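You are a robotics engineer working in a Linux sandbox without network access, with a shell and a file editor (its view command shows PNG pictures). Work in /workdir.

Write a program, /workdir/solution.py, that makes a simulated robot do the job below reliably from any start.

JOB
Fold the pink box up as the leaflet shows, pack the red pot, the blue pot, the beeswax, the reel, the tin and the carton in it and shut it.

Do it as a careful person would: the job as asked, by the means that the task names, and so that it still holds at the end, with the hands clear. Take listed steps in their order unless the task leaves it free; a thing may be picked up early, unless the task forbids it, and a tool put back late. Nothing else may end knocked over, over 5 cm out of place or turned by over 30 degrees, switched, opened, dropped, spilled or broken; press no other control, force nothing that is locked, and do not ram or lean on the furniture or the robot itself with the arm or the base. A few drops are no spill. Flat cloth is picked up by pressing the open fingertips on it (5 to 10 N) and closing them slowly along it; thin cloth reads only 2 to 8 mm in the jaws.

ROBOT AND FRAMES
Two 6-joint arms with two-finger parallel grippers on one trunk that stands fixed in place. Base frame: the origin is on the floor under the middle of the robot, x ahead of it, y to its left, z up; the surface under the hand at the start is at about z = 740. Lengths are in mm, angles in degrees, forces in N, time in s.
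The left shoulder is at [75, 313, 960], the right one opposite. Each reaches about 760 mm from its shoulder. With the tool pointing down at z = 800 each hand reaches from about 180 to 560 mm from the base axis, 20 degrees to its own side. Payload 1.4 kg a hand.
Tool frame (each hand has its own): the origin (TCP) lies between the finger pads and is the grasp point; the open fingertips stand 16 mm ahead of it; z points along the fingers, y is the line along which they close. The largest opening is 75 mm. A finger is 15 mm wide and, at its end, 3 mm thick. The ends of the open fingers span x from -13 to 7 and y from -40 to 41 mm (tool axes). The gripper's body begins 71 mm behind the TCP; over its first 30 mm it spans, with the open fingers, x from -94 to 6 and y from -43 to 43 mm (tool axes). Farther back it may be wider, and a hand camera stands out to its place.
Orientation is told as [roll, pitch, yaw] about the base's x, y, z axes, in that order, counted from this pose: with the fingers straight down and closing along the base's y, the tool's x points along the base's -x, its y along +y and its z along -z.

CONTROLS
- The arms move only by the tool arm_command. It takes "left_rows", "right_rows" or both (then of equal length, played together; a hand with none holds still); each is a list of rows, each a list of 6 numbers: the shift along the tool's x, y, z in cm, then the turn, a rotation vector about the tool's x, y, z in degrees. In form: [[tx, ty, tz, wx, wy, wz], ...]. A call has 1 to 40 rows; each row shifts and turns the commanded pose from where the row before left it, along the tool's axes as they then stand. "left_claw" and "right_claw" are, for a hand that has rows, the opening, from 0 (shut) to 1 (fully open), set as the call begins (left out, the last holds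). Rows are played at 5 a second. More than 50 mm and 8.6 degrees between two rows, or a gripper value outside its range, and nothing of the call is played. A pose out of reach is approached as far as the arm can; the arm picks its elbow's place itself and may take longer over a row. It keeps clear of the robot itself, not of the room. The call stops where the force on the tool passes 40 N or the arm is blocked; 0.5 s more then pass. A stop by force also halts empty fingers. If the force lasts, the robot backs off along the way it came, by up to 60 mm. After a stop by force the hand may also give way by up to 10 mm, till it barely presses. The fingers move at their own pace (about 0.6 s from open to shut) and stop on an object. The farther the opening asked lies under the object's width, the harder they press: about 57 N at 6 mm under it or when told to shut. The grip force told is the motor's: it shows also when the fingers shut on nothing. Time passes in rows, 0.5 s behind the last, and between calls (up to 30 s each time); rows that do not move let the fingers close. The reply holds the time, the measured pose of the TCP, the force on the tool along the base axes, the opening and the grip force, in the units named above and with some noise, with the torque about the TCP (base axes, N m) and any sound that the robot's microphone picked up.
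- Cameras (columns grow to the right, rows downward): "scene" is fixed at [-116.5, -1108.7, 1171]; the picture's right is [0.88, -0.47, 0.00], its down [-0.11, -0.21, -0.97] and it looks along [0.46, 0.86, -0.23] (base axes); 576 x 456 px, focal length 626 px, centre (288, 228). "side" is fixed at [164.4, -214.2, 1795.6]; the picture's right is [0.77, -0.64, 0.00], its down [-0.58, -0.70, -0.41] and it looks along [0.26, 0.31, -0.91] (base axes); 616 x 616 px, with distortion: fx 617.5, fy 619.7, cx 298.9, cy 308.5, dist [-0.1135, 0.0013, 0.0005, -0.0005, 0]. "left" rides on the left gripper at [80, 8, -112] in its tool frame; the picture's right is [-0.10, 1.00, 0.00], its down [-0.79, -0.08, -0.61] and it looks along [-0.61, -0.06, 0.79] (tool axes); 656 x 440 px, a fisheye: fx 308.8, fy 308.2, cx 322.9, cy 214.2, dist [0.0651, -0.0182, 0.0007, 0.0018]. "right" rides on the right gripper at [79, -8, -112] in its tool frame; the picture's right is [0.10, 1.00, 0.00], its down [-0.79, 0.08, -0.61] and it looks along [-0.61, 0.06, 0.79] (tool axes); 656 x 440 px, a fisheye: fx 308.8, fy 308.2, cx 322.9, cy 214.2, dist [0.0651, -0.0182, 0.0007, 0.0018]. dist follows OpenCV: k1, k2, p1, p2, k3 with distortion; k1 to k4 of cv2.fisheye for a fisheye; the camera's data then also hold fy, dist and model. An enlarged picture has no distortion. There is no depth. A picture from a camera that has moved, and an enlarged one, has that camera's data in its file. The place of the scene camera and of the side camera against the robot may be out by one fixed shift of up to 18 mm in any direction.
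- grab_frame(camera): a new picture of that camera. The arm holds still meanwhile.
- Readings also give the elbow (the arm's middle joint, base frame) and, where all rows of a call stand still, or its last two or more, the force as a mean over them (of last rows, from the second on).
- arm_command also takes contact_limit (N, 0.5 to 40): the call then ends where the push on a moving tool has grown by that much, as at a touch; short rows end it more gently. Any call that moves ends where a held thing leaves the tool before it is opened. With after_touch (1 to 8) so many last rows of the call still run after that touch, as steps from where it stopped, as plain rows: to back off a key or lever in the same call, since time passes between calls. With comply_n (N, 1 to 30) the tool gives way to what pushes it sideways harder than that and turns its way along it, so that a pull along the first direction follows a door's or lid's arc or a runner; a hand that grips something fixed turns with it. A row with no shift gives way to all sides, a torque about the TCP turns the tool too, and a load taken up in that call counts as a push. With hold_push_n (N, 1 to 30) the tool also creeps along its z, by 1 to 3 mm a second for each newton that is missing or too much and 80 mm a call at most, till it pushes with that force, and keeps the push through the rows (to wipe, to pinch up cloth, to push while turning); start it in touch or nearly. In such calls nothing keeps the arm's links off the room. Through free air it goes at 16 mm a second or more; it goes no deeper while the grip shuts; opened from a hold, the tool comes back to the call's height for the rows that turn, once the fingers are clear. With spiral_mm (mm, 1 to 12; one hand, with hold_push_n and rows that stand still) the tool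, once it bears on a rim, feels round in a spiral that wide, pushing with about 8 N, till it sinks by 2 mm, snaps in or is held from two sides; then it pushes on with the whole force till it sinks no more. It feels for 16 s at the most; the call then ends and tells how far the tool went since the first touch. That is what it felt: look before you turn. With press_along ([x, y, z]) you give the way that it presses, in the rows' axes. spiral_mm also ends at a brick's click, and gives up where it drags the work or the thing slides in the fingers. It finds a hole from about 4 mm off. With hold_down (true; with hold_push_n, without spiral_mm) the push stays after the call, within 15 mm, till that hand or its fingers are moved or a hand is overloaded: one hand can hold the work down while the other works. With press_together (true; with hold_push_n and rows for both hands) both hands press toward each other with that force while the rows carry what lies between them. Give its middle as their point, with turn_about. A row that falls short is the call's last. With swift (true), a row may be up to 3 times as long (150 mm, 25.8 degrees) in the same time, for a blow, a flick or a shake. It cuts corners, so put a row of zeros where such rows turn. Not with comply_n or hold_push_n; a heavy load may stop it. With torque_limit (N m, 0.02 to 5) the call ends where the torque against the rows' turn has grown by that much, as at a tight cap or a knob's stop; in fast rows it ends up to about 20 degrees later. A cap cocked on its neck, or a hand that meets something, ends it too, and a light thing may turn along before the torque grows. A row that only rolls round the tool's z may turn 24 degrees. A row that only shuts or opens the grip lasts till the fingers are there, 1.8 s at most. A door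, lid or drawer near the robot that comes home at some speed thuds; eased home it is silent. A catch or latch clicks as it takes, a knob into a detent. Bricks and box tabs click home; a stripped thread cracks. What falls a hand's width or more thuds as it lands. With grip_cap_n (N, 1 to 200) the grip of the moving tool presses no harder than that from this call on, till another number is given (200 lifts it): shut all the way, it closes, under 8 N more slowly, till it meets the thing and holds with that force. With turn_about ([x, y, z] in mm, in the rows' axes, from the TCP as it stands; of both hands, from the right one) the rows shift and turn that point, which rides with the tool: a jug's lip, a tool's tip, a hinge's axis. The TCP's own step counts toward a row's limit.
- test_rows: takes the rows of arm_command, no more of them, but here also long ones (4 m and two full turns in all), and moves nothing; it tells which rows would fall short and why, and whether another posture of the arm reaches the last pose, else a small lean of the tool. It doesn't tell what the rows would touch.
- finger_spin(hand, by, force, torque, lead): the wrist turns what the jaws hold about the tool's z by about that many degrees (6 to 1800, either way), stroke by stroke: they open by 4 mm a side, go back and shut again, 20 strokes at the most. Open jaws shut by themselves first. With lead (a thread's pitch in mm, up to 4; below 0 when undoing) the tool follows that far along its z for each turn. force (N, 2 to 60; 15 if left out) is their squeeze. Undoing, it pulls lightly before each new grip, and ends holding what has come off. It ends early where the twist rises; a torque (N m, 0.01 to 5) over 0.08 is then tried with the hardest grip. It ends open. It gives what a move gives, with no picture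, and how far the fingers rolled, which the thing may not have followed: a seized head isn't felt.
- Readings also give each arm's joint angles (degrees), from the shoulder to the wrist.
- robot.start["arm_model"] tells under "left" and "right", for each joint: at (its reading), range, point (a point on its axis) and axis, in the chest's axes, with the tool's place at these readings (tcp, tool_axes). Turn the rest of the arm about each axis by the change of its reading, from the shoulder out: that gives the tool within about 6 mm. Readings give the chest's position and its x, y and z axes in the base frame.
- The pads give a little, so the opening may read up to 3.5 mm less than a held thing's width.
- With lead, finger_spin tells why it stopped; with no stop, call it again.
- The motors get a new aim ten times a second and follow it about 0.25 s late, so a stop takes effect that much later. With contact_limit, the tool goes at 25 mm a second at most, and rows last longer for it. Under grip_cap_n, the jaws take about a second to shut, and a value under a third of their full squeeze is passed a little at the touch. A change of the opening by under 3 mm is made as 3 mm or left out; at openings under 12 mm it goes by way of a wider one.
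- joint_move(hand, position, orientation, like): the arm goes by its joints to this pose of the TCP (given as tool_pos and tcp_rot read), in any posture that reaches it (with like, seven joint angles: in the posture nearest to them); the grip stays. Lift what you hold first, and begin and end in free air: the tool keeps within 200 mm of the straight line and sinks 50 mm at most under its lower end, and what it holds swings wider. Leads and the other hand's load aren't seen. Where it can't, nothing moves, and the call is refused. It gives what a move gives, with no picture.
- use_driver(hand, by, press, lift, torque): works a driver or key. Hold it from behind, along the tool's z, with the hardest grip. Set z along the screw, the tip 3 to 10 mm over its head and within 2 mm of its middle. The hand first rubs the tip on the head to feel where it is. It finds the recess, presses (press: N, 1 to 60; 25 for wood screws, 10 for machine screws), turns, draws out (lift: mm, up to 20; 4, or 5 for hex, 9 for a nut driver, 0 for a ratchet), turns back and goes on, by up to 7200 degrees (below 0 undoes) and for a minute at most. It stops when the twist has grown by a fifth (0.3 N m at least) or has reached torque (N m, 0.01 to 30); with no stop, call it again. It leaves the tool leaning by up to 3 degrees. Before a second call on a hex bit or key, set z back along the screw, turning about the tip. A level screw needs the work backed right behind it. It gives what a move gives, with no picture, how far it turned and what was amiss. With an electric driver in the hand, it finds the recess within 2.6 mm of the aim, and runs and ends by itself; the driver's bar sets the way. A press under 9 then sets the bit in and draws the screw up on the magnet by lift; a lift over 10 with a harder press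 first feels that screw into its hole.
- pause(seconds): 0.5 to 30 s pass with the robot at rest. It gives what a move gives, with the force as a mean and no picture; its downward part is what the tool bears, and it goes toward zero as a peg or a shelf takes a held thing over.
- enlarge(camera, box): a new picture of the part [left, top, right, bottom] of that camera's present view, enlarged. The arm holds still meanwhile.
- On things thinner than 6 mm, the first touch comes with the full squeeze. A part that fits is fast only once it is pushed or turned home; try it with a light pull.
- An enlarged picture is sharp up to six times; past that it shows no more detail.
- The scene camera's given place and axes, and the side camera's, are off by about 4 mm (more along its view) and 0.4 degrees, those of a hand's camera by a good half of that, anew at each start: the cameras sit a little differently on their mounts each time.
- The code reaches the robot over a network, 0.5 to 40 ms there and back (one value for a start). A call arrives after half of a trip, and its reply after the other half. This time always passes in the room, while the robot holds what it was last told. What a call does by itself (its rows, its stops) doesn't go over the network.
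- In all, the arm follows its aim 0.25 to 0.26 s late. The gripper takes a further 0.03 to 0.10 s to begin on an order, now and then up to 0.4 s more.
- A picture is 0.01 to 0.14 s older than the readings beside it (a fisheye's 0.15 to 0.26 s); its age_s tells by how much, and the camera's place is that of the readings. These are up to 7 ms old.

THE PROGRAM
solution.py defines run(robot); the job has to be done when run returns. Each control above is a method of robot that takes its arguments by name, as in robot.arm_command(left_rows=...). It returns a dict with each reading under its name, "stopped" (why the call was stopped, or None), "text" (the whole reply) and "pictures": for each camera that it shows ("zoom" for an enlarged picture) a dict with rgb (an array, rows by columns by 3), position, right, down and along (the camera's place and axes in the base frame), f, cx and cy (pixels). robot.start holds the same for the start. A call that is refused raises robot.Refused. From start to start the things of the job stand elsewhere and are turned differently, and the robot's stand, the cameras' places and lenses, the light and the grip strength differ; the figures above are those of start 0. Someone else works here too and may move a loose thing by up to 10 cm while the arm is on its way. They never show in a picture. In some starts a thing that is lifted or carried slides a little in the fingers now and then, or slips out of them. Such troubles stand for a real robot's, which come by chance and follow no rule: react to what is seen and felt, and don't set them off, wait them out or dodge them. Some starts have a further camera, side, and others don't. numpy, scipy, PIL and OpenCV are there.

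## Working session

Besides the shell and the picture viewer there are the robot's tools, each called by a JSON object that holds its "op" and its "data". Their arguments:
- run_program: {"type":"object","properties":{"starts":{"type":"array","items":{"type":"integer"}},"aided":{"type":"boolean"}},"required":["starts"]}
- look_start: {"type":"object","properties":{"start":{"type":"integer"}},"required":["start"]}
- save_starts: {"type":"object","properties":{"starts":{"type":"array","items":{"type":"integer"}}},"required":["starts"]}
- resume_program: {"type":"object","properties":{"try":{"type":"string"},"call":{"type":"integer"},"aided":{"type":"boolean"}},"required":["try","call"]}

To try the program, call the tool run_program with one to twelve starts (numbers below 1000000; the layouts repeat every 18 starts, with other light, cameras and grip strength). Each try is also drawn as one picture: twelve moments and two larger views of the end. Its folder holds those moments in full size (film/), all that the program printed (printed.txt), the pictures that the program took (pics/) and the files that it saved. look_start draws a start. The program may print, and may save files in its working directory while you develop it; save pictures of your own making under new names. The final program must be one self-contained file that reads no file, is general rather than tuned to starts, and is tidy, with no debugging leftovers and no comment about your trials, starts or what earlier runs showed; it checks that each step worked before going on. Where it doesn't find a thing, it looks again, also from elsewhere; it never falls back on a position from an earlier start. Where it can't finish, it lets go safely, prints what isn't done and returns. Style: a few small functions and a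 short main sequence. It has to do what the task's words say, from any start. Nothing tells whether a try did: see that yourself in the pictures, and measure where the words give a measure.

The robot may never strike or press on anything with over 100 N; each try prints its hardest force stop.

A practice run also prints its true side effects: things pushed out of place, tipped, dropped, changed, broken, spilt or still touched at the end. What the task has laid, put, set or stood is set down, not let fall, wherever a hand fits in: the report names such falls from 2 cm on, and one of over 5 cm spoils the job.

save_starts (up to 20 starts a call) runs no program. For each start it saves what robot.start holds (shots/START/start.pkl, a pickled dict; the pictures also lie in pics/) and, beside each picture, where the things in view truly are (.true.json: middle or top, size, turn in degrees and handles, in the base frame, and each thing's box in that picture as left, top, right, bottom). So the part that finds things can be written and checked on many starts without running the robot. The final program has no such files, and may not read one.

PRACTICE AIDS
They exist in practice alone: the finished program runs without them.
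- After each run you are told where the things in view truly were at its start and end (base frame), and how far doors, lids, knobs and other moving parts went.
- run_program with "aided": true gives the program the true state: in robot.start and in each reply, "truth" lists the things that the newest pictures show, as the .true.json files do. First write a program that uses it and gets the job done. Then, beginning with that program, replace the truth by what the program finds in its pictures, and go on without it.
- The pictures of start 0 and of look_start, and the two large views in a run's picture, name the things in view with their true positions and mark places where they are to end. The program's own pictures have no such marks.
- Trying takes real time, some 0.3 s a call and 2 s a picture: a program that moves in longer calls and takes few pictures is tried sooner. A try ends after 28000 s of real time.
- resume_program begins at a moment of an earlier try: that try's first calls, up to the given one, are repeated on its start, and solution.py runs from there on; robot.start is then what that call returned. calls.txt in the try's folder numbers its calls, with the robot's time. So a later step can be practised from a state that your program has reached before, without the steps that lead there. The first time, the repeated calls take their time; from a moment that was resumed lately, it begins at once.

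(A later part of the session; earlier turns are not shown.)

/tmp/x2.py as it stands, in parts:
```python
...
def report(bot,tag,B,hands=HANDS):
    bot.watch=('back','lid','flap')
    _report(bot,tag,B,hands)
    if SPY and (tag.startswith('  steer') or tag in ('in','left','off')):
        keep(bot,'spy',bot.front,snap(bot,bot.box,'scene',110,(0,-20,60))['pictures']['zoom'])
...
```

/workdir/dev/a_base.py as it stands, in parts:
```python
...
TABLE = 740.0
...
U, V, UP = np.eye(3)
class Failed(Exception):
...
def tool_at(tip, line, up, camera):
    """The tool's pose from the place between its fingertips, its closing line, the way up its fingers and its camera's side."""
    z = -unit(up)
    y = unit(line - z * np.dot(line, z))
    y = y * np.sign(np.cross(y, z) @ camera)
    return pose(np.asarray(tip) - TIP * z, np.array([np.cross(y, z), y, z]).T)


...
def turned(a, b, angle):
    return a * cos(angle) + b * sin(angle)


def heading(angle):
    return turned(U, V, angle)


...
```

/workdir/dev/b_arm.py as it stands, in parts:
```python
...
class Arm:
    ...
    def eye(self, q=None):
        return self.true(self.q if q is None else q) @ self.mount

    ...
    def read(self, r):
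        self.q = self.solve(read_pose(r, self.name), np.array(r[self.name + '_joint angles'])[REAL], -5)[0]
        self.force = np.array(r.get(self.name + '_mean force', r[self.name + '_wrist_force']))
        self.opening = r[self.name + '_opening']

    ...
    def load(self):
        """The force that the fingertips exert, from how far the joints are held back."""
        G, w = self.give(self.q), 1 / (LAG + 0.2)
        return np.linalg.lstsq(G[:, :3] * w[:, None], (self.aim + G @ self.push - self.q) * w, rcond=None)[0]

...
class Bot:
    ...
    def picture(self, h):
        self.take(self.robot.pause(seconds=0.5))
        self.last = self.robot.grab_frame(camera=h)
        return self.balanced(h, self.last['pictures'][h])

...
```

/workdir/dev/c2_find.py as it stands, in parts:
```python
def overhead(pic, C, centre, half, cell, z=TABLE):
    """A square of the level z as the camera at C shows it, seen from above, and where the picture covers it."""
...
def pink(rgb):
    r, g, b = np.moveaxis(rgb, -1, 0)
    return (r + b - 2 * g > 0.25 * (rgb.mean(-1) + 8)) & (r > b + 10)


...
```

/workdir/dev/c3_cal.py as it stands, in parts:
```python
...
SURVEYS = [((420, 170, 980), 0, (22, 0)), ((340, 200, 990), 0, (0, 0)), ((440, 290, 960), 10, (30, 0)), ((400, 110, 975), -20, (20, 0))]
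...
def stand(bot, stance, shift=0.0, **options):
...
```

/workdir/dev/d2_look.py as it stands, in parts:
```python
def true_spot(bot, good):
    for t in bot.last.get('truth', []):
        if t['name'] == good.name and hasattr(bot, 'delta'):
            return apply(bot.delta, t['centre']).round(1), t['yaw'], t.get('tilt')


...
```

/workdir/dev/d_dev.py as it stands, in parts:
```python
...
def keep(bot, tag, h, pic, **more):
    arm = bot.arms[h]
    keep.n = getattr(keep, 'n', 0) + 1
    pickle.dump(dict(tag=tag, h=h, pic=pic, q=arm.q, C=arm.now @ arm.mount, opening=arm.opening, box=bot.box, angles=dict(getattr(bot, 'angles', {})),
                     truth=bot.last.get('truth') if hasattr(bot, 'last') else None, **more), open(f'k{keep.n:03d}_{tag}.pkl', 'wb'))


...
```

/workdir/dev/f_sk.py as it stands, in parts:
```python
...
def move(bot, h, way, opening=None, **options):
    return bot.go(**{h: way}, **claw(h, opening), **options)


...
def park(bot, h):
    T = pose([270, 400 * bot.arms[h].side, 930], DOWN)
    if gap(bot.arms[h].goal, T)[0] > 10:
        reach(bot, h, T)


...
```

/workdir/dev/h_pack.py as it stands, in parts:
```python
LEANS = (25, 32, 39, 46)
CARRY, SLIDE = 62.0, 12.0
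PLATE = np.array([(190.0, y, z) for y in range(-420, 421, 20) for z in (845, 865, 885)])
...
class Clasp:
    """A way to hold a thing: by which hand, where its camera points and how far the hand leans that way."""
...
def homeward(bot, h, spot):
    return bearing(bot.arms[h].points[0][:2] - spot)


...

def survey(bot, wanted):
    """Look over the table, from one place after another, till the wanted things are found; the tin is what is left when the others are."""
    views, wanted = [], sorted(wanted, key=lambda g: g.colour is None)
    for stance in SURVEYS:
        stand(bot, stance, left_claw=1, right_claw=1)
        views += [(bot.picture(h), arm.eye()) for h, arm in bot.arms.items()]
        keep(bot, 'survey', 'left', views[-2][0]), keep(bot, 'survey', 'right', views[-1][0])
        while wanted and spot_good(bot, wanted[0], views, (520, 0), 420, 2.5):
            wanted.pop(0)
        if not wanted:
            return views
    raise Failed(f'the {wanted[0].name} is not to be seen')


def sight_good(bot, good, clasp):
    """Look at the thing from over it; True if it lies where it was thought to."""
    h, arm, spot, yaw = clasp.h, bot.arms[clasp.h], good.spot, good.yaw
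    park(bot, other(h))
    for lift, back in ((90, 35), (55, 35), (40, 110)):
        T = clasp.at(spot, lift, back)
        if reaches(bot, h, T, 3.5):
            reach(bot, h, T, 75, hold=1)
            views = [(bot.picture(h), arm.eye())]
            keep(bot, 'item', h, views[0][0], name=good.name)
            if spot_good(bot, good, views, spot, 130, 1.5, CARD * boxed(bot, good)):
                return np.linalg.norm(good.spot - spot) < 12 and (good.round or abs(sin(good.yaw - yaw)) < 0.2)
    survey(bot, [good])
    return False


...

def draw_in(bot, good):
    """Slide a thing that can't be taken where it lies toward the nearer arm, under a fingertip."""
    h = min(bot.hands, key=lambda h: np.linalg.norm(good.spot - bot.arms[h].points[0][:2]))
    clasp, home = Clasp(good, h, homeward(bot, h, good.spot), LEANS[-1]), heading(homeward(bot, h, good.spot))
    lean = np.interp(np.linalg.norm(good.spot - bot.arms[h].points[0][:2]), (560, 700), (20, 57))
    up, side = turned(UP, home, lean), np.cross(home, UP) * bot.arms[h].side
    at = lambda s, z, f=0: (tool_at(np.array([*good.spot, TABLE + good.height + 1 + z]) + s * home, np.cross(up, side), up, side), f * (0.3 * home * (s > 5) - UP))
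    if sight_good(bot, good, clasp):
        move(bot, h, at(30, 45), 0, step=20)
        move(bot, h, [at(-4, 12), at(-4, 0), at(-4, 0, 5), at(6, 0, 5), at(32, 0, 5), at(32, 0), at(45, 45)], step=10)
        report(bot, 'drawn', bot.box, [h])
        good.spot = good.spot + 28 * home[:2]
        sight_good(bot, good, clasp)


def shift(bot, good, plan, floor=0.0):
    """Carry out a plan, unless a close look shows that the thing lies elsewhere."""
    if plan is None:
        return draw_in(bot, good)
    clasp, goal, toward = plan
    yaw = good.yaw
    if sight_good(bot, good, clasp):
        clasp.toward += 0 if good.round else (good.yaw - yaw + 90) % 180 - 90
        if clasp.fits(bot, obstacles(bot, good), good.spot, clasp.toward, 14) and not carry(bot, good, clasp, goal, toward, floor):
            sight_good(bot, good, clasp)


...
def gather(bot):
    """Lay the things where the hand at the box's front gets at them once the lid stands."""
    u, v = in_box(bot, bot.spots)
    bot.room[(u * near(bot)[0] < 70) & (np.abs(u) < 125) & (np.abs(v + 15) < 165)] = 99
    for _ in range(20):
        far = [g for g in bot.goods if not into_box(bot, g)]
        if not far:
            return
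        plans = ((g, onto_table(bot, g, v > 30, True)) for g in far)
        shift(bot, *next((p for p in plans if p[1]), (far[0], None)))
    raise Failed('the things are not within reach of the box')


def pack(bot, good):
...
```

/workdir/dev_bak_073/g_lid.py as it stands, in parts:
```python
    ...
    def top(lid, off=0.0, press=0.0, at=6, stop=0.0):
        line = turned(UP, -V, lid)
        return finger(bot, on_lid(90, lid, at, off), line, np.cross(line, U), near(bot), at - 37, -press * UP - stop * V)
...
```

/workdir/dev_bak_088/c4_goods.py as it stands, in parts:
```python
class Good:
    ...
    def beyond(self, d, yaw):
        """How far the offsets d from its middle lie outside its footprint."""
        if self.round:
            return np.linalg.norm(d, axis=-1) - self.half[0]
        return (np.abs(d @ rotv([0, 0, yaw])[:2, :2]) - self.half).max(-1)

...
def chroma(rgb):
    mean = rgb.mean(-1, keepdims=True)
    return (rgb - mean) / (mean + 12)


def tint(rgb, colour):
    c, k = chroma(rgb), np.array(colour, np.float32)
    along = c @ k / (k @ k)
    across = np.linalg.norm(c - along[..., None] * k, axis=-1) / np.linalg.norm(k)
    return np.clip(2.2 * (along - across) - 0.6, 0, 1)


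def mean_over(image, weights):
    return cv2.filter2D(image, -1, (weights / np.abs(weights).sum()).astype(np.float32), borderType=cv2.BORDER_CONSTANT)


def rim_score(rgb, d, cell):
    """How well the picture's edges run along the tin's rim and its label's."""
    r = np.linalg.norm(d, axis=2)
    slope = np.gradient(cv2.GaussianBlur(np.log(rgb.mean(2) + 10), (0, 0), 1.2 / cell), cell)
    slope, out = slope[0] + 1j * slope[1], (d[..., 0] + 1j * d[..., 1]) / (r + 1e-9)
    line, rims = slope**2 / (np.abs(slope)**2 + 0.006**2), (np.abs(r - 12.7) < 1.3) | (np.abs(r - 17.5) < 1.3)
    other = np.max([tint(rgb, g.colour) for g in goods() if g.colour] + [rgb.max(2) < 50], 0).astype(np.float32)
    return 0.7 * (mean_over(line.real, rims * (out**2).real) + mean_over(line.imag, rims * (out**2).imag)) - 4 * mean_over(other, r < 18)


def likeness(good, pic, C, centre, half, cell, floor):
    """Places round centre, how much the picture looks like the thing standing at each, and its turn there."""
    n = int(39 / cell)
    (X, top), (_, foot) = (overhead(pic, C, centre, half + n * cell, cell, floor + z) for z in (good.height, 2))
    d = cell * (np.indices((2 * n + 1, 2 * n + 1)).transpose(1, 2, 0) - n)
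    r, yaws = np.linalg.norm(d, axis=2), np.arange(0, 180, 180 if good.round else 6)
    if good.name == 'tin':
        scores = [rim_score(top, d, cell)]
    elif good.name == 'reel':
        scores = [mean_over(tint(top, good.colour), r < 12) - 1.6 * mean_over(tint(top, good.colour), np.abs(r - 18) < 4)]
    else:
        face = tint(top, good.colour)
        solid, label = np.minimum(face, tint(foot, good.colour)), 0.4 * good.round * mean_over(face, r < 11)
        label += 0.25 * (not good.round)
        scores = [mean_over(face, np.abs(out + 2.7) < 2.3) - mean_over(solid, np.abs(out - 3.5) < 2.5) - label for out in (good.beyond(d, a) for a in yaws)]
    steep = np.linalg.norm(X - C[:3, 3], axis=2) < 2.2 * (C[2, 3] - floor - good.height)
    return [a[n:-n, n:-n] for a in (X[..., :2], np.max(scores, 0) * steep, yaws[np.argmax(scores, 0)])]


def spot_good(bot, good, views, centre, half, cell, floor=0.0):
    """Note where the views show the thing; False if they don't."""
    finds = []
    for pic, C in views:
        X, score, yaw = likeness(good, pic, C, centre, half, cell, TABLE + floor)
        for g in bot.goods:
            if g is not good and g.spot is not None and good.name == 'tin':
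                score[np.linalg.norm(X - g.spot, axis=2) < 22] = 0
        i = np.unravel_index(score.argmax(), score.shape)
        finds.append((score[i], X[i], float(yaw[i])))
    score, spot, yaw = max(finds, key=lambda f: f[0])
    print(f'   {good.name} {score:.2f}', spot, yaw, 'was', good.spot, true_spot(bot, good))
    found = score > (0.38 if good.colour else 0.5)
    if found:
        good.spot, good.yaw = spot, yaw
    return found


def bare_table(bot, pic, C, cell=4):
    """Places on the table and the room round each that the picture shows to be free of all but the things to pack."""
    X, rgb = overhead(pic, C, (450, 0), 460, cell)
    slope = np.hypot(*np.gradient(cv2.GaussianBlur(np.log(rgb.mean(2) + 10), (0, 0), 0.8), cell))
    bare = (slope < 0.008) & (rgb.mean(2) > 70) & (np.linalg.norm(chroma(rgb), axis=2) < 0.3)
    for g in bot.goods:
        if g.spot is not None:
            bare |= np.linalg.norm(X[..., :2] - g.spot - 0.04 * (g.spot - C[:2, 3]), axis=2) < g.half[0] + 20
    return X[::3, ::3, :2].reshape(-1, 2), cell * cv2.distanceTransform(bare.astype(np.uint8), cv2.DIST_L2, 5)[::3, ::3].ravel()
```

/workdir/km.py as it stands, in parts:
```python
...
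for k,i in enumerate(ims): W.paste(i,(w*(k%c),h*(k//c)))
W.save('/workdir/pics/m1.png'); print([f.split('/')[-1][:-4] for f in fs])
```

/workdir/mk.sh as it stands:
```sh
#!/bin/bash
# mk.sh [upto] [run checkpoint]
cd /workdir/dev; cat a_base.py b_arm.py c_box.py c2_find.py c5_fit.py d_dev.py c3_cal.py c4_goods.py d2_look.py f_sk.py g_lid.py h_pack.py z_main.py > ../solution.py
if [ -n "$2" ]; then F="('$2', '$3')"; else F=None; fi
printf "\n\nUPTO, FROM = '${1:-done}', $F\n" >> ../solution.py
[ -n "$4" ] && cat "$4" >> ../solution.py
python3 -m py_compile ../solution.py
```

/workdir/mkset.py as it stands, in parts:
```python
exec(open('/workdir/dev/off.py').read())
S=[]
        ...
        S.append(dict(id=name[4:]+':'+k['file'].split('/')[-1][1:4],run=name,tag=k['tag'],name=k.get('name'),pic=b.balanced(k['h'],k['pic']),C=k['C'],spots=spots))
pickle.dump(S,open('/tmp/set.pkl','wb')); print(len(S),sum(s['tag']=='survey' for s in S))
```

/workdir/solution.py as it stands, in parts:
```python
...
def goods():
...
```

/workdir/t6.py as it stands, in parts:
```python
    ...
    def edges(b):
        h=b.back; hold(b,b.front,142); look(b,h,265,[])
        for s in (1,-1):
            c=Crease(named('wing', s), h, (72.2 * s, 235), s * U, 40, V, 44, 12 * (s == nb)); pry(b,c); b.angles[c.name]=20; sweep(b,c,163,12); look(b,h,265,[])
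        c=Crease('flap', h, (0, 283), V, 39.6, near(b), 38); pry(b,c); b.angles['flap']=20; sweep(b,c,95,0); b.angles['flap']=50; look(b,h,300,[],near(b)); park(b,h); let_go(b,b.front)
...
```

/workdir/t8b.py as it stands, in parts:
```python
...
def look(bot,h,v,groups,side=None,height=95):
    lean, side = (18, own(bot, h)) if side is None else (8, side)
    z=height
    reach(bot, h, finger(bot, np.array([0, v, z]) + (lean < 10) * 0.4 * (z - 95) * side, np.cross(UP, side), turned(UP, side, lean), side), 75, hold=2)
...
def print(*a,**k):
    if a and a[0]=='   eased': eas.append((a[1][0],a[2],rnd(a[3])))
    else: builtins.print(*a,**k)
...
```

```bash
cd /workdir && python3 - <<'E'
def sub(f,a,b):
    s=open(f).read(); assert s.count(a)==1,(f,a,s.count(a)); open(f,'w').write(s.replace(a,b))
sub('dev/c4_goods.py',"""        solid, label = np.minimum(face, tint(foot, good.colour)), 0.4 * good.round * mean_over(face, r < 11)
        label += 0.25 * (not good.round)
        scores = [mean_over(face, np.abs(out + 2.7) < 2.3) - mean_over(solid, np.abs(out - 3.5) < 2.5) - label for out in (good.beyond(d, a) for a in yaws)]
    steep = np.linalg.norm(X - C[:3, 3], axis=2) < 2.2 * (C[2, 3] - floor - good.height)
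    return [a[n:-n, n:-n] for a in (X[..., :2], np.max(scores, 0) * steep, yaws[np.argmax(scores, 0)])]
""","""        solid = np.minimum(face, tint(foot, good.colour))
        face, label = (face, 0.4 * mean_over(face, r < 11)) if good.round else ((face + solid) / 2, 0.2)
        scores = [mean_over(face, np.abs(out + 2.7) < 2.3) - mean_over(solid, np.abs(out - 3.5) < 2.5) - label for out in (good.beyond(d, a) for a in yaws)]
    sure = (slant(C, X) < 2.2) & (np.hypot(X[..., 0], np.abs(X[..., 1]) - 300) < 815)
    return [a[n:-n, n:-n] for a in (X, np.max(scores, 0) * sure, yaws[np.argmax(scores, 0)])]
""")
sub('dev/c4_goods.py',"def likeness(",'''def slant(C, X):
    """How much further the camera is from these points than above them."""
    return np.linalg.norm(X - C[:3, 3], axis=-1) / (C[2, 3] - X[..., 2])


def likeness(''')
sub('dev/c4_goods.py',"[rgb.max(2) < 50], 0)","[rgb.max(2) < 50, pink(rgb)], 0)")
s=open('dev/c4_goods.py').read()
a=s.index('def spot_good'); b=s.index('def bare_table')
s=s[:a]+'''def spot_good(bot, good, views, centre, half, cell, floor=0.0):
    """Note where the views show the thing, trusting the steeper ones more; False if they don't."""
    finds = []
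    for pic, C in views:
        X, score, yaw = likeness(good, pic, C, centre, half, cell, TABLE + floor)
        for g in bot.goods:
            if g is not good and g.spot is not None and good.name == 'tin':
                score[np.linalg.norm(X[..., :2] - g.spot, axis=2) < 22] = 0
        i = np.unravel_index(score.argmax(), score.shape)
        print(f'   {good.name} {score[i]:.2f}', X[i][:2], yaw[i], 'was', good.spot, true_spot(bot, good)) if len(views) == 1 or score[i] > 0.38 else 0
        if score[i] > (0.38 if good.colour else 0.5):
            finds.append((score[i] - 0.25 * slant(C, X[i]), X[i][:2], float(yaw[i])))
    if finds:
        _, good.spot, good.yaw = max(finds, key=lambda find: find[0])
    return bool(finds)


'''+s[b:]
open('dev/c4_goods.py','w').write(s)

s=open('dev/h_pack.py').read()
a=s.index('def survey'); b=s.index('def sight_good')
s=s[:a]+'''def survey(bot, wanted):
    """Look over the table from several places till the wanted things are found; the tin is what is left when the others are."""
    views, wanted = [], sorted(wanted, key=lambda g: g.colour is None)
    for shift in (0, 90, -90):
        for stance in SURVEYS:
            stand(bot, stance, shift, left_claw=1, right_claw=1)
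            views += [(bot.picture(h), arm.eye()) for h, arm in bot.arms.items()]
            keep(bot, 'survey', 'left', views[-2][0]), keep(bot, 'survey', 'right', views[-1][0])
        while wanted and spot_good(bot, wanted[0], views, (470, 0), 520, 2.5):
            wanted.pop(0)
        if not wanted:
            return views
    raise Failed(f'the {wanted[0].name} is not to be seen')


'''+s[b:]
a=s.index('def draw_in'); b=s.index('def shift')
s=s[:a]+'''def draw_in(bot, good):
    """Hook a finger over a thing that can't be taken where it lies, and draw it toward the nearer arm."""
    far, h = min((np.linalg.norm(good.spot - bot.arms[h].points[0][:2]), h) for h in bot.hands)
    clasp, home = Clasp(good, h, homeward(bot, h, good.spot), LEANS[-1]), heading(homeward(bot, h, good.spot))
    up, side = turned(UP, home, np.interp(far, (520, 680), (25, 62))), np.cross(home, UP) * bot.arms[h].side

    def at(s, z, f=0):
        return tool_at(np.array([*good.spot, TABLE + good.height + z]) + (s - good.half[0]) * home, np.cross(up, side), up, side), f * (0.5 * home * (s > 0) - UP)

    if sight_good(bot, good, clasp):
        move(bot, h, at(40, 45), 0, step=20)
        move(bot, h, [at(-8, 14), at(-8, 0), at(-8, -3, 3), at(2, -3, 3), at(24, -3, 3), at(24, 6), at(55, 45)], step=10)
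        report(bot, 'drawn', bot.box, [h])
        good.spot = good.spot + 28 * home[:2]
        sight_good(bot, good, clasp)


'''+s[b:]
s=s.replace("CARRY, SLIDE = 62.0, 12.0","CARRY, SLIDE = 74.0, 12.0")
s=s.replace("""        shift(bot, *next((p for p in plans if p[1]), (far[0], None)))
""","""        shift(bot, *next((p for p in plans if p[1]), (far[0], None)))
        park(bot, bot.back)
        look(bot, bot.front, -20, [])
""")
open('dev/h_pack.py','w').write(s)
E
./mk.sh done; sed -i 's/X,sc,yaw=likeness(g,s\[.pic.\],s\[.C.\],(520,0),420,2.5,TABLE)/X,sc,yaw=likeness(g,s["pic"],s["C"],(470,0),520,2.5,TABLE)\n        X=X[...,:2]/' ev.py; sed -i 's/if g.name==.tin.: print(.  survey.*/if g.name=="tin": print("  item false",f(sorted([x for x in F if x[1] in {s["id"] for s in S if s["tag"]=="item"}])[::-1][:4]))/' ev.py;  python3 ev.py tin carton reel; for s in 22 26 35; do grep -B2 -A2 "stop:" runs/089_start$s/log.txt | cut -c1-190; done;  grep -B2 -A2 "stop:" runs/087_start14/log.txt | cut -c1-190
```

```text
reel 34 
  low 0.0:20:058:183.8:0 0.54:20:059:4.0:0 0.62:21:080:3.5:0 0.63:25:068:2.7:0 0.65:25:058:2.8:0 
  err 0.83:33:061:6.8:0 0.69:33:064:6.8:0 0.86:33:068:6.6:0 0.83:33:059:5.6:0 
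  survey err 0.84:11:013:7.3:0 0.97:9:014:5.2:0 0.82:29:013:5.2:0 
  false 0.42:14:013:(398,500):True 0.41:32:013:(395,495):True 0.32:6:013:(418,400):True
tin 30 
  low 0.56:18:017:2.5:0 0.56:21:068:2.5:0 0.57:31:093:1.1:0 0.59:18:020:2.5:0 0.6:18:016:1.1:0 
  err 0.64:31:062:6.1:0 0.6:31:061:4.3:0 0.82:31:063:3.5:0 0.72:26:068:3.2:0 
  survey err 0.66:13:013:37.8:0 0.53:31:013:37.3:0 0.67:7:013:16.7:0 
  false 0.67:3:014:(432,-425):True 0.66:21:014:(588,262):True 0.58:0:014:(428,-472):True 0.56:33:014:(420,-475):True 0.56:18:014:(428,-472):True 0.56:15:014:(418,-475):True 0.56:13:013:(740,-210):True
  item false 0.53:31:063:(724,-244):True 0.48:31:066:(722,-246):True 0.42:32:060:(627,99):True 0.4:31:090:(704,-249):True
carton 25 
  low 0.54:22:069:2.1:1 0.62:32:021:3.5:0 0.63:22:073:2.2:3 0.64:22:054:2.1:0 0.64:25:072:2.1:1 
  err 0.64:33:070:3.5:3 0.67:31:056:3.6:2 0.65:31:055:3.5:2 0.67:33:087:2.8:4 
  survey err 0.53:30:013:8.6:5 0.53:13:014:7.0:4 0.65:31:014:6.4:4 
  false 0.06:20:013:(565,-272):True 0.05:30:013:(525,-252):True 0.04:35:013:(528,-298):True
rolled 28 r (-96,-47,15) d(-6,-2,0) e(-13,9,8) F(2,-0,-21) o45 | [376, -38, 741, -1] side-=32.3
rolled 42 r (-91,-47,19) d(-5,-3,0) e(-11,11,5) F(1,0,-21) o44 | [376, -38, 741, -1] side-=46.0
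   stop: stopped in row 7 (right hand): the held thing left the tool; the comma []
   look 29 t=199 wrong=0.022 (386,-43,-1) (376,-39,741,-1,0) side+=87.1/87 side-=15.4/16 fear+=-17.1/-17 fear-=-1.1/0
at r (-89,-47,6) d(-3,-2,-2) e(-4,8,1) F(2,1,-2) o75 | [376, -39, 741, -1] side-=15.9
--
rolled 10 r (-2,-154,8) d(-2,-6,0) e(-8,10,-3) F(3,3,-22) o54 | [375, -38, 741, 0] inner=7.7 top=8.2
rolled 19 r (-3,-152,12) d(-3,-5,0) e(-9,6,-4) F(2,2,-21) o53 | [375, -38, 741, 0] inner=13.6 top=13.7
   stop: stopped in row 4 (right hand): the force on the tool passed its limit  []
rolled 29 r (-1,-152,16) d(5,5,-4) e(13,-14,-2) F(-1,-1,0) o0 | [375, -39, 741, 0] bear+=88.8 inner=2.5 top=2.9
   look 40 t=487 wrong=0.020 (384,-41,-0) (375,-39,741,0,0) front=-1.2/-0 roll=6.4/5
--
rolled 29 l (-89,236,12) d(-7,1,-1) e(6,17,-3) F(3,1,-21) o36 | [378, -36, 742, 2] wing-=34.2
rolled 44 l (-84,237,15) d(-6,2,-1) e(5,16,-4) F(2,-0,-21) o36 | [378, -36, 742, 2] wing-=48.8
   stop: stopped in row 6 (left hand): the held thing left the tool; the comman []
   look 47 t=674 wrong=0.018 (389,-38,2) (378,-35,742,2,0) wing+=95.7/96 wing-=16.6/15
at l (-73,236,6) d(1,1,-0) e(2,2,-3) F(1,-1,-1) o75 | [378, -35, 742, 2] wing-=15.5
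drag (25,-44,0) (12,-50,0) l (-45,370,3) d(-0,1,-0) e(6,5,-0) F(4,-5,-12) o0 r (-42,130,4) d(2,7,1) e(22,-7,3) F(0,-5,-10) o0 | [342, 131, 741, 7] 
drag (25,-45,0) (9,-59,0) l (-32,344,3) d(3,-2,0) e(-2,-1,-1) F(5,-4,-13) o0 r (-35,104,5) d(3,5,2) e(17,-11,3) F(-1,-6,-8) o0 | [349, 111, 741, 6] 
   stop: stopped in row 3 (left hand): the force on the tool passed its limit a []
drag (21,-43,0) (5,-65,0) l (-31,340,5) d(0,0,0) e(0,0,0) F(-1,1,0) o0 r (-33,100,8) d(0,0,0) e(0,0,0) F(1,2,-2) o0 | [351, 105, 741, 6] 
drag (28,-66,0) (5,-96,0) l (-7,283,3) d(9,-16,0) e(-34,-14,-5) F(6,-5,-12) o0 r (-26,43,4) d(2,-10,1) e(-26,-3,-11) F(-0,-6,-9) o0 | [360, 67, 741, 4] 
--
rolled 28 r (-97,-47,14) d(-8,-2,0) e(-16,15,4) F(3,-1,-19) o44 | [379, -37, 741, 0] side-=32.4
rolled 42 r (-91,-48,19) d(-6,-3,1) e(-13,18,4) F(3,0,-21) o44 | [379, -37, 741, 0] side-=46.7
   stop: stopped in row 6 (right hand): the held thing left the tool; the comma []
   look 44 t=366 wrong=0.018 (387,-41,-1) (378,-38,741,0,0) side+=87.9/88 side-=8.9/9 fear+=-17.1/-17 fear-=-0.5/0
landed r (-102,-47,3) d(-1,-2,3) e(-4,2,-1) F(-0,0,-11) o67 | [378, -38, 741, 0] side-=9.1
--
rolled 29 l (-88,238,12) d(-6,3,-1) e(5,17,-5) F(1,1,-20) o37 | [381, -36, 742, 3] wing-=34.5
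rolled 44 l (-83,238,15) d(-6,3,-1) e(6,11,-9) F(2,1,-21) o36 | [381, -36, 742, 3] wing-=48.7
   stop: stopped in row 7 (left hand): the held thing left the tool; the comman []
   look 63 t=867 wrong=0.016 (391,-36,3) (381,-36,742,3,0) wing+=93.5/94 wing-=13.9/16
at l (-73,233,6) d(1,-2,-1) e(-2,2,1) F(0,1,0) o75 | [381, -36, 742, 3] wing-=16.5
roll 150 w=27 r (1,-72,15) d(1,-2,-5) e(2,3,-1) F(2,-0,-4) o28 | [387, -33, 741, 1] inner=56.4
low r (1,-72,14) d(1,0,-2) e(9,3,-0) F(0,2,-2) o22 | [387, -33, 741, 1] inner=63.8
   stop: stopped in row 3 (right hand): the held thing left the tool; the comma []
   stop: stopped in row 2 (right hand): the held thing left the tool; the comma []
squeeze r (1,-79,29) d(1,-0,-1) e(3,-1,-1) F(-4,-1,-0) o8 | [387, -33, 741, 1] bear+=85.1 inner=111.1 top=69.0
   stop: stopped in row 13 (right hand): the force on the tool passed its limit []
stroke r (3,-79,4) d(0,0,-0) e(-0,-1,-0) F(-1,-1,-1) o9 | [387, -33, 741, 1] inner=94.7 top=85.8
open r (-1,-75,10) d(-1,-1,-4) e(-4,4,-2) F(2,1,0) o30 | [387, -33, 741, 1] 
--
rolled 29 l (-89,238,10) d(-7,2,-3) e(14,12,-7) F(2,1,-19) o36 | [391, -30, 742, 5] wing-=33.4
rolled 44 l (-83,238,13) d(-6,3,-3) e(11,11,-10) F(3,1,-18) o36 | [391, -30, 742, 5] wing-=48.2
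   stop: stopped in row 6 (left hand): the held thing left the tool; the comman []
   look 55 t=823 wrong=0.024 (384,-27,6) (391,-29,742,5,0) wing+=95.6/95 wing-=14.1/15
at l (-73,234,7) d(1,-1,-0) e(-1,1,-4) F(2,-0,-1) o75 | [391, -29, 741, 5] wing-=15.2
rolled 28 r (-97,-49,14) d(-6,-4,-0) e(-13,19,7) F(3,-0,-21) o44 | [390, -41, 741, 1] side-=32.8
rolled 42 r (-91,-50,19) d(-6,-5,1) e(-10,18,6) F(3,0,-22) o44 | [390, -41, 741, 1] side-=47.0
   stop: stopped in row 7 (right hand): the held thing left the tool; the comma []
   look 34 t=275 wrong=0.021 (393,-40,0) (389,-41,741,0,0) side+=87.1/87 side-=14.9/15 fear+=-16.6/-17 fear-=-0.8/0
at r (-85,-44,8) d(1,1,0) e(3,1,2) F(3,1,-2) o75 | [389, -41, 741, 0] side-=15.4
--
stroke r (1,-77,11) d(0,2,-1) e(8,1,0) F(0,-0,-19) o14 | [388, -40, 741, 1] 
squeeze r (1,-77,37) d(1,1,7) e(8,-1,-1) F(-1,0,-2) o10 | [388, -40, 741, 1] fear+=91.3 fear-=91.5 inner=101.5 top=70.5
   stop: stopped in row 16 (right hand): the force on the tool passed its limit []
stroke r (-3,-79,20) d(1,0,-0) e(0,-3,-0) F(-2,0,3) o11 | [383, -42, 742, 1] fear+=89.6 fear-=89.6 inner=106.4
squeeze r (5,-80,43) d(5,-1,13) e(-6,-11,0) F(-3,-1,-2) o8 | [383, -42, 741, 1] bear+=84.1 inner=112.5 top=67.4
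--
rolled 29 l (-87,237,11) d(-6,2,-2) e(11,11,-8) F(2,0,-18) o37 | [385, -39, 742, 3] wing-=33.8
rolled 44 l (-83,238,14) d(-5,3,-2) e(8,8,-10) F(2,1,-18) o36 | [385, -39, 742, 3] wing-=48.3
   stop: stopped in row 7 (left hand): the held thing left the tool; the comman []
   look 52 t=760 wrong=0.017 (388,-34,3) (385,-38,742,3,0) wing+=95.9/95 wing-=12.4/16
at l (-72,234,7) d(2,-2,-0) e(0,-3,-2) F(2,-1,-2) o74 | [385, -38, 742, 3] wing-=16.3
```

```bash
cd /workdir && cat > ev2.py <<'E'
exec(open('/workdir/dev/off.py').read())
S=pickle.load(open('/tmp/set.pkl','rb')); g=goods()[4]; TP=[];FP=[]
for s in S:
    t=s['spots'].get('tin')
    if s['tag']=='item' and (s['name']!='tin' or t is None or t[2]): continue
    X,sc,_=likeness(g,s['pic'],s['C'],*(((470,0),520,2.5) if s['tag']=='survey' else (t[0][:2],130,1.5)),TABLE); X=X[...,:2]
    for n,o in s['spots'].items():
        if n!='tin': sc=sc*(np.linalg.norm(X-o[0][:2],axis=2)>22)
    far=np.linalg.norm(X-t[0][:2],axis=2)>14 if t else np.ones(sc.shape,bool)
    for L,m in ((FP,far),(TP,~far)):
        i=np.unravel_index((sc*m).argmax(),sc.shape)
        if (sc*m)[i]>0.2: L.append(((sc*m)[i],s,X[i]))
FP.sort(key=lambda r:-r[0]); TP.sort(key=lambda r:r[0])
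rows=[]
for L in (FP[:14],TP[:14],TP[14::5][:14]):
    ims=[]
    for sc,s,x in L:
        im=np.uint8(overhead(s['pic'],s['C'],x,34,0.6,TABLE+19)[1])[:114,:114].copy(); cv2.putText(im,f"{sc:.2f} {slant(s['C'],np.r_[x,759]):.1f}",(2,12),0,.42,(255,0,0),1); ims.append(im)
    rows.append(np.hstack(ims+[ims[0]*0]*(14-len(ims))))
cv2.imwrite('/workdir/pics/m1.png',np.vstack(rows)[...,::-1])
print(np.round([r[0] for r in FP[:20]],2),np.round([r[0] for r in TP[:20]],2),len(TP))
E
python3 ev2.py
```

```text
[0.78 0.76 0.71 0.69 0.67 0.67 0.66 0.58 0.56 0.56 0.56 0.55 0.55 0.54 0.54 0.54 0.54 0.54 0.53 0.53] [0.51 0.56 0.56 0.56 0.57 0.57 0.59 0.59 0.6  0.6  0.61 0.62 0.62 0.64 0.65 0.66 0.66 0.67 0.67 0.69] 75
```

View /workdir/pics/m1.png

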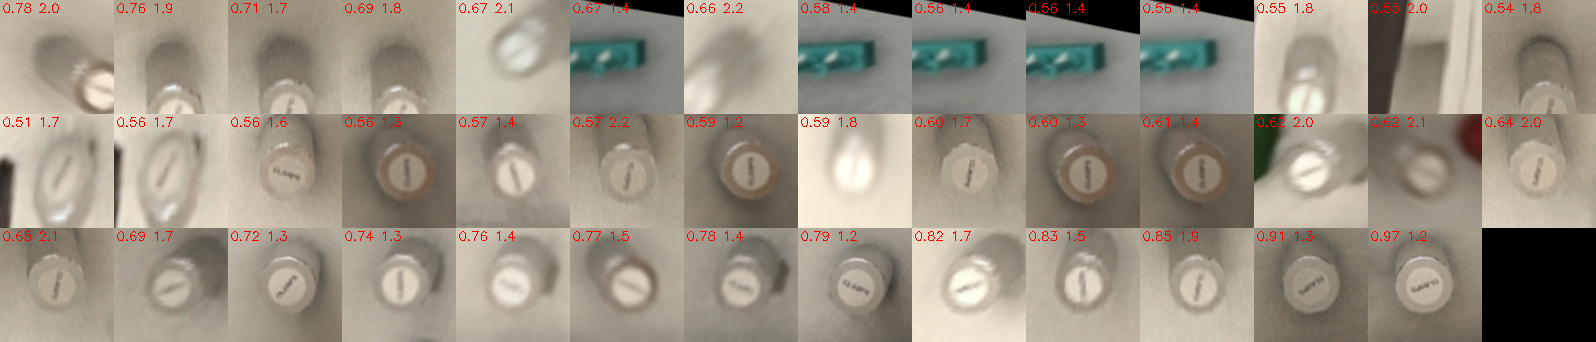

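```bash
cd /workdir && python3 - <<'E'
s=open('dev/c4_goods.py').read()
a=s.index('def rim_score'); b=s.index('def slant')
s=s[:a]+'''def rim_score(rgb, d, cell, radii):
    """How well the picture's edges run along circles of these radii."""
    r = np.linalg.norm(d, axis=2)
    slope = np.gradient(cv2.GaussianBlur(np.log(rgb.mean(2) + 10), (0, 0), 1.2 / cell), cell)
    slope, out = slope[0] + 1j * slope[1], (d[..., 0] + 1j * d[..., 1]) / (r + 1e-9)
    line, rims = slope**2 / (np.abs(slope)**2 + 0.006**2), np.any([np.abs(r - radius) < 1.3 for radius in radii], 0)
    return mean_over(line.real, rims * (out**2).real) + mean_over(line.imag, rims * (out**2).imag)


def tin_score(top, foot, d, cell):
    """The tin has no colour, a pale label and round edges."""
    r, light = np.linalg.norm(d, axis=2), np.log(top.mean(2) + 10)
    other = np.max([tint(top, goods()[3].colour), np.linalg.norm(chroma(top), axis=2) > 0.45, top.max(2) < 50], 0).astype(np.float32)
    dull = np.clip(mean_over(light, np.abs(r - 21) < 7) - mean_over(light, np.abs(r - 8.5) < 3), -0.06, 0.3)
    return 0.6 * rim_score(top, d, cell, (12.7, 17.5)) + 0.2 * rim_score(foot, d, cell, [17.5]) - 2 * dull - 4 * mean_over(other, r < 18)


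'''+s[b:]
s=s.replace("[rim_score(top, d, cell)]","[tin_score(top, foot, d, cell)]")
open('dev/c4_goods.py','w').write(s)
E
./mk.sh done; python3 ev2.py
```

```text
[0.79 0.68 0.65 0.64 0.62 0.6  0.59 0.58 0.57 0.57 0.57 0.56 0.56 0.55 0.55 0.55 0.55 0.55 0.55 0.54] [0.59 0.62 0.66 0.69 0.71 0.71 0.73 0.76 0.76 0.76 0.78 0.78 0.78 0.78 0.8  0.8  0.8  0.81 0.81 0.82] 75
```

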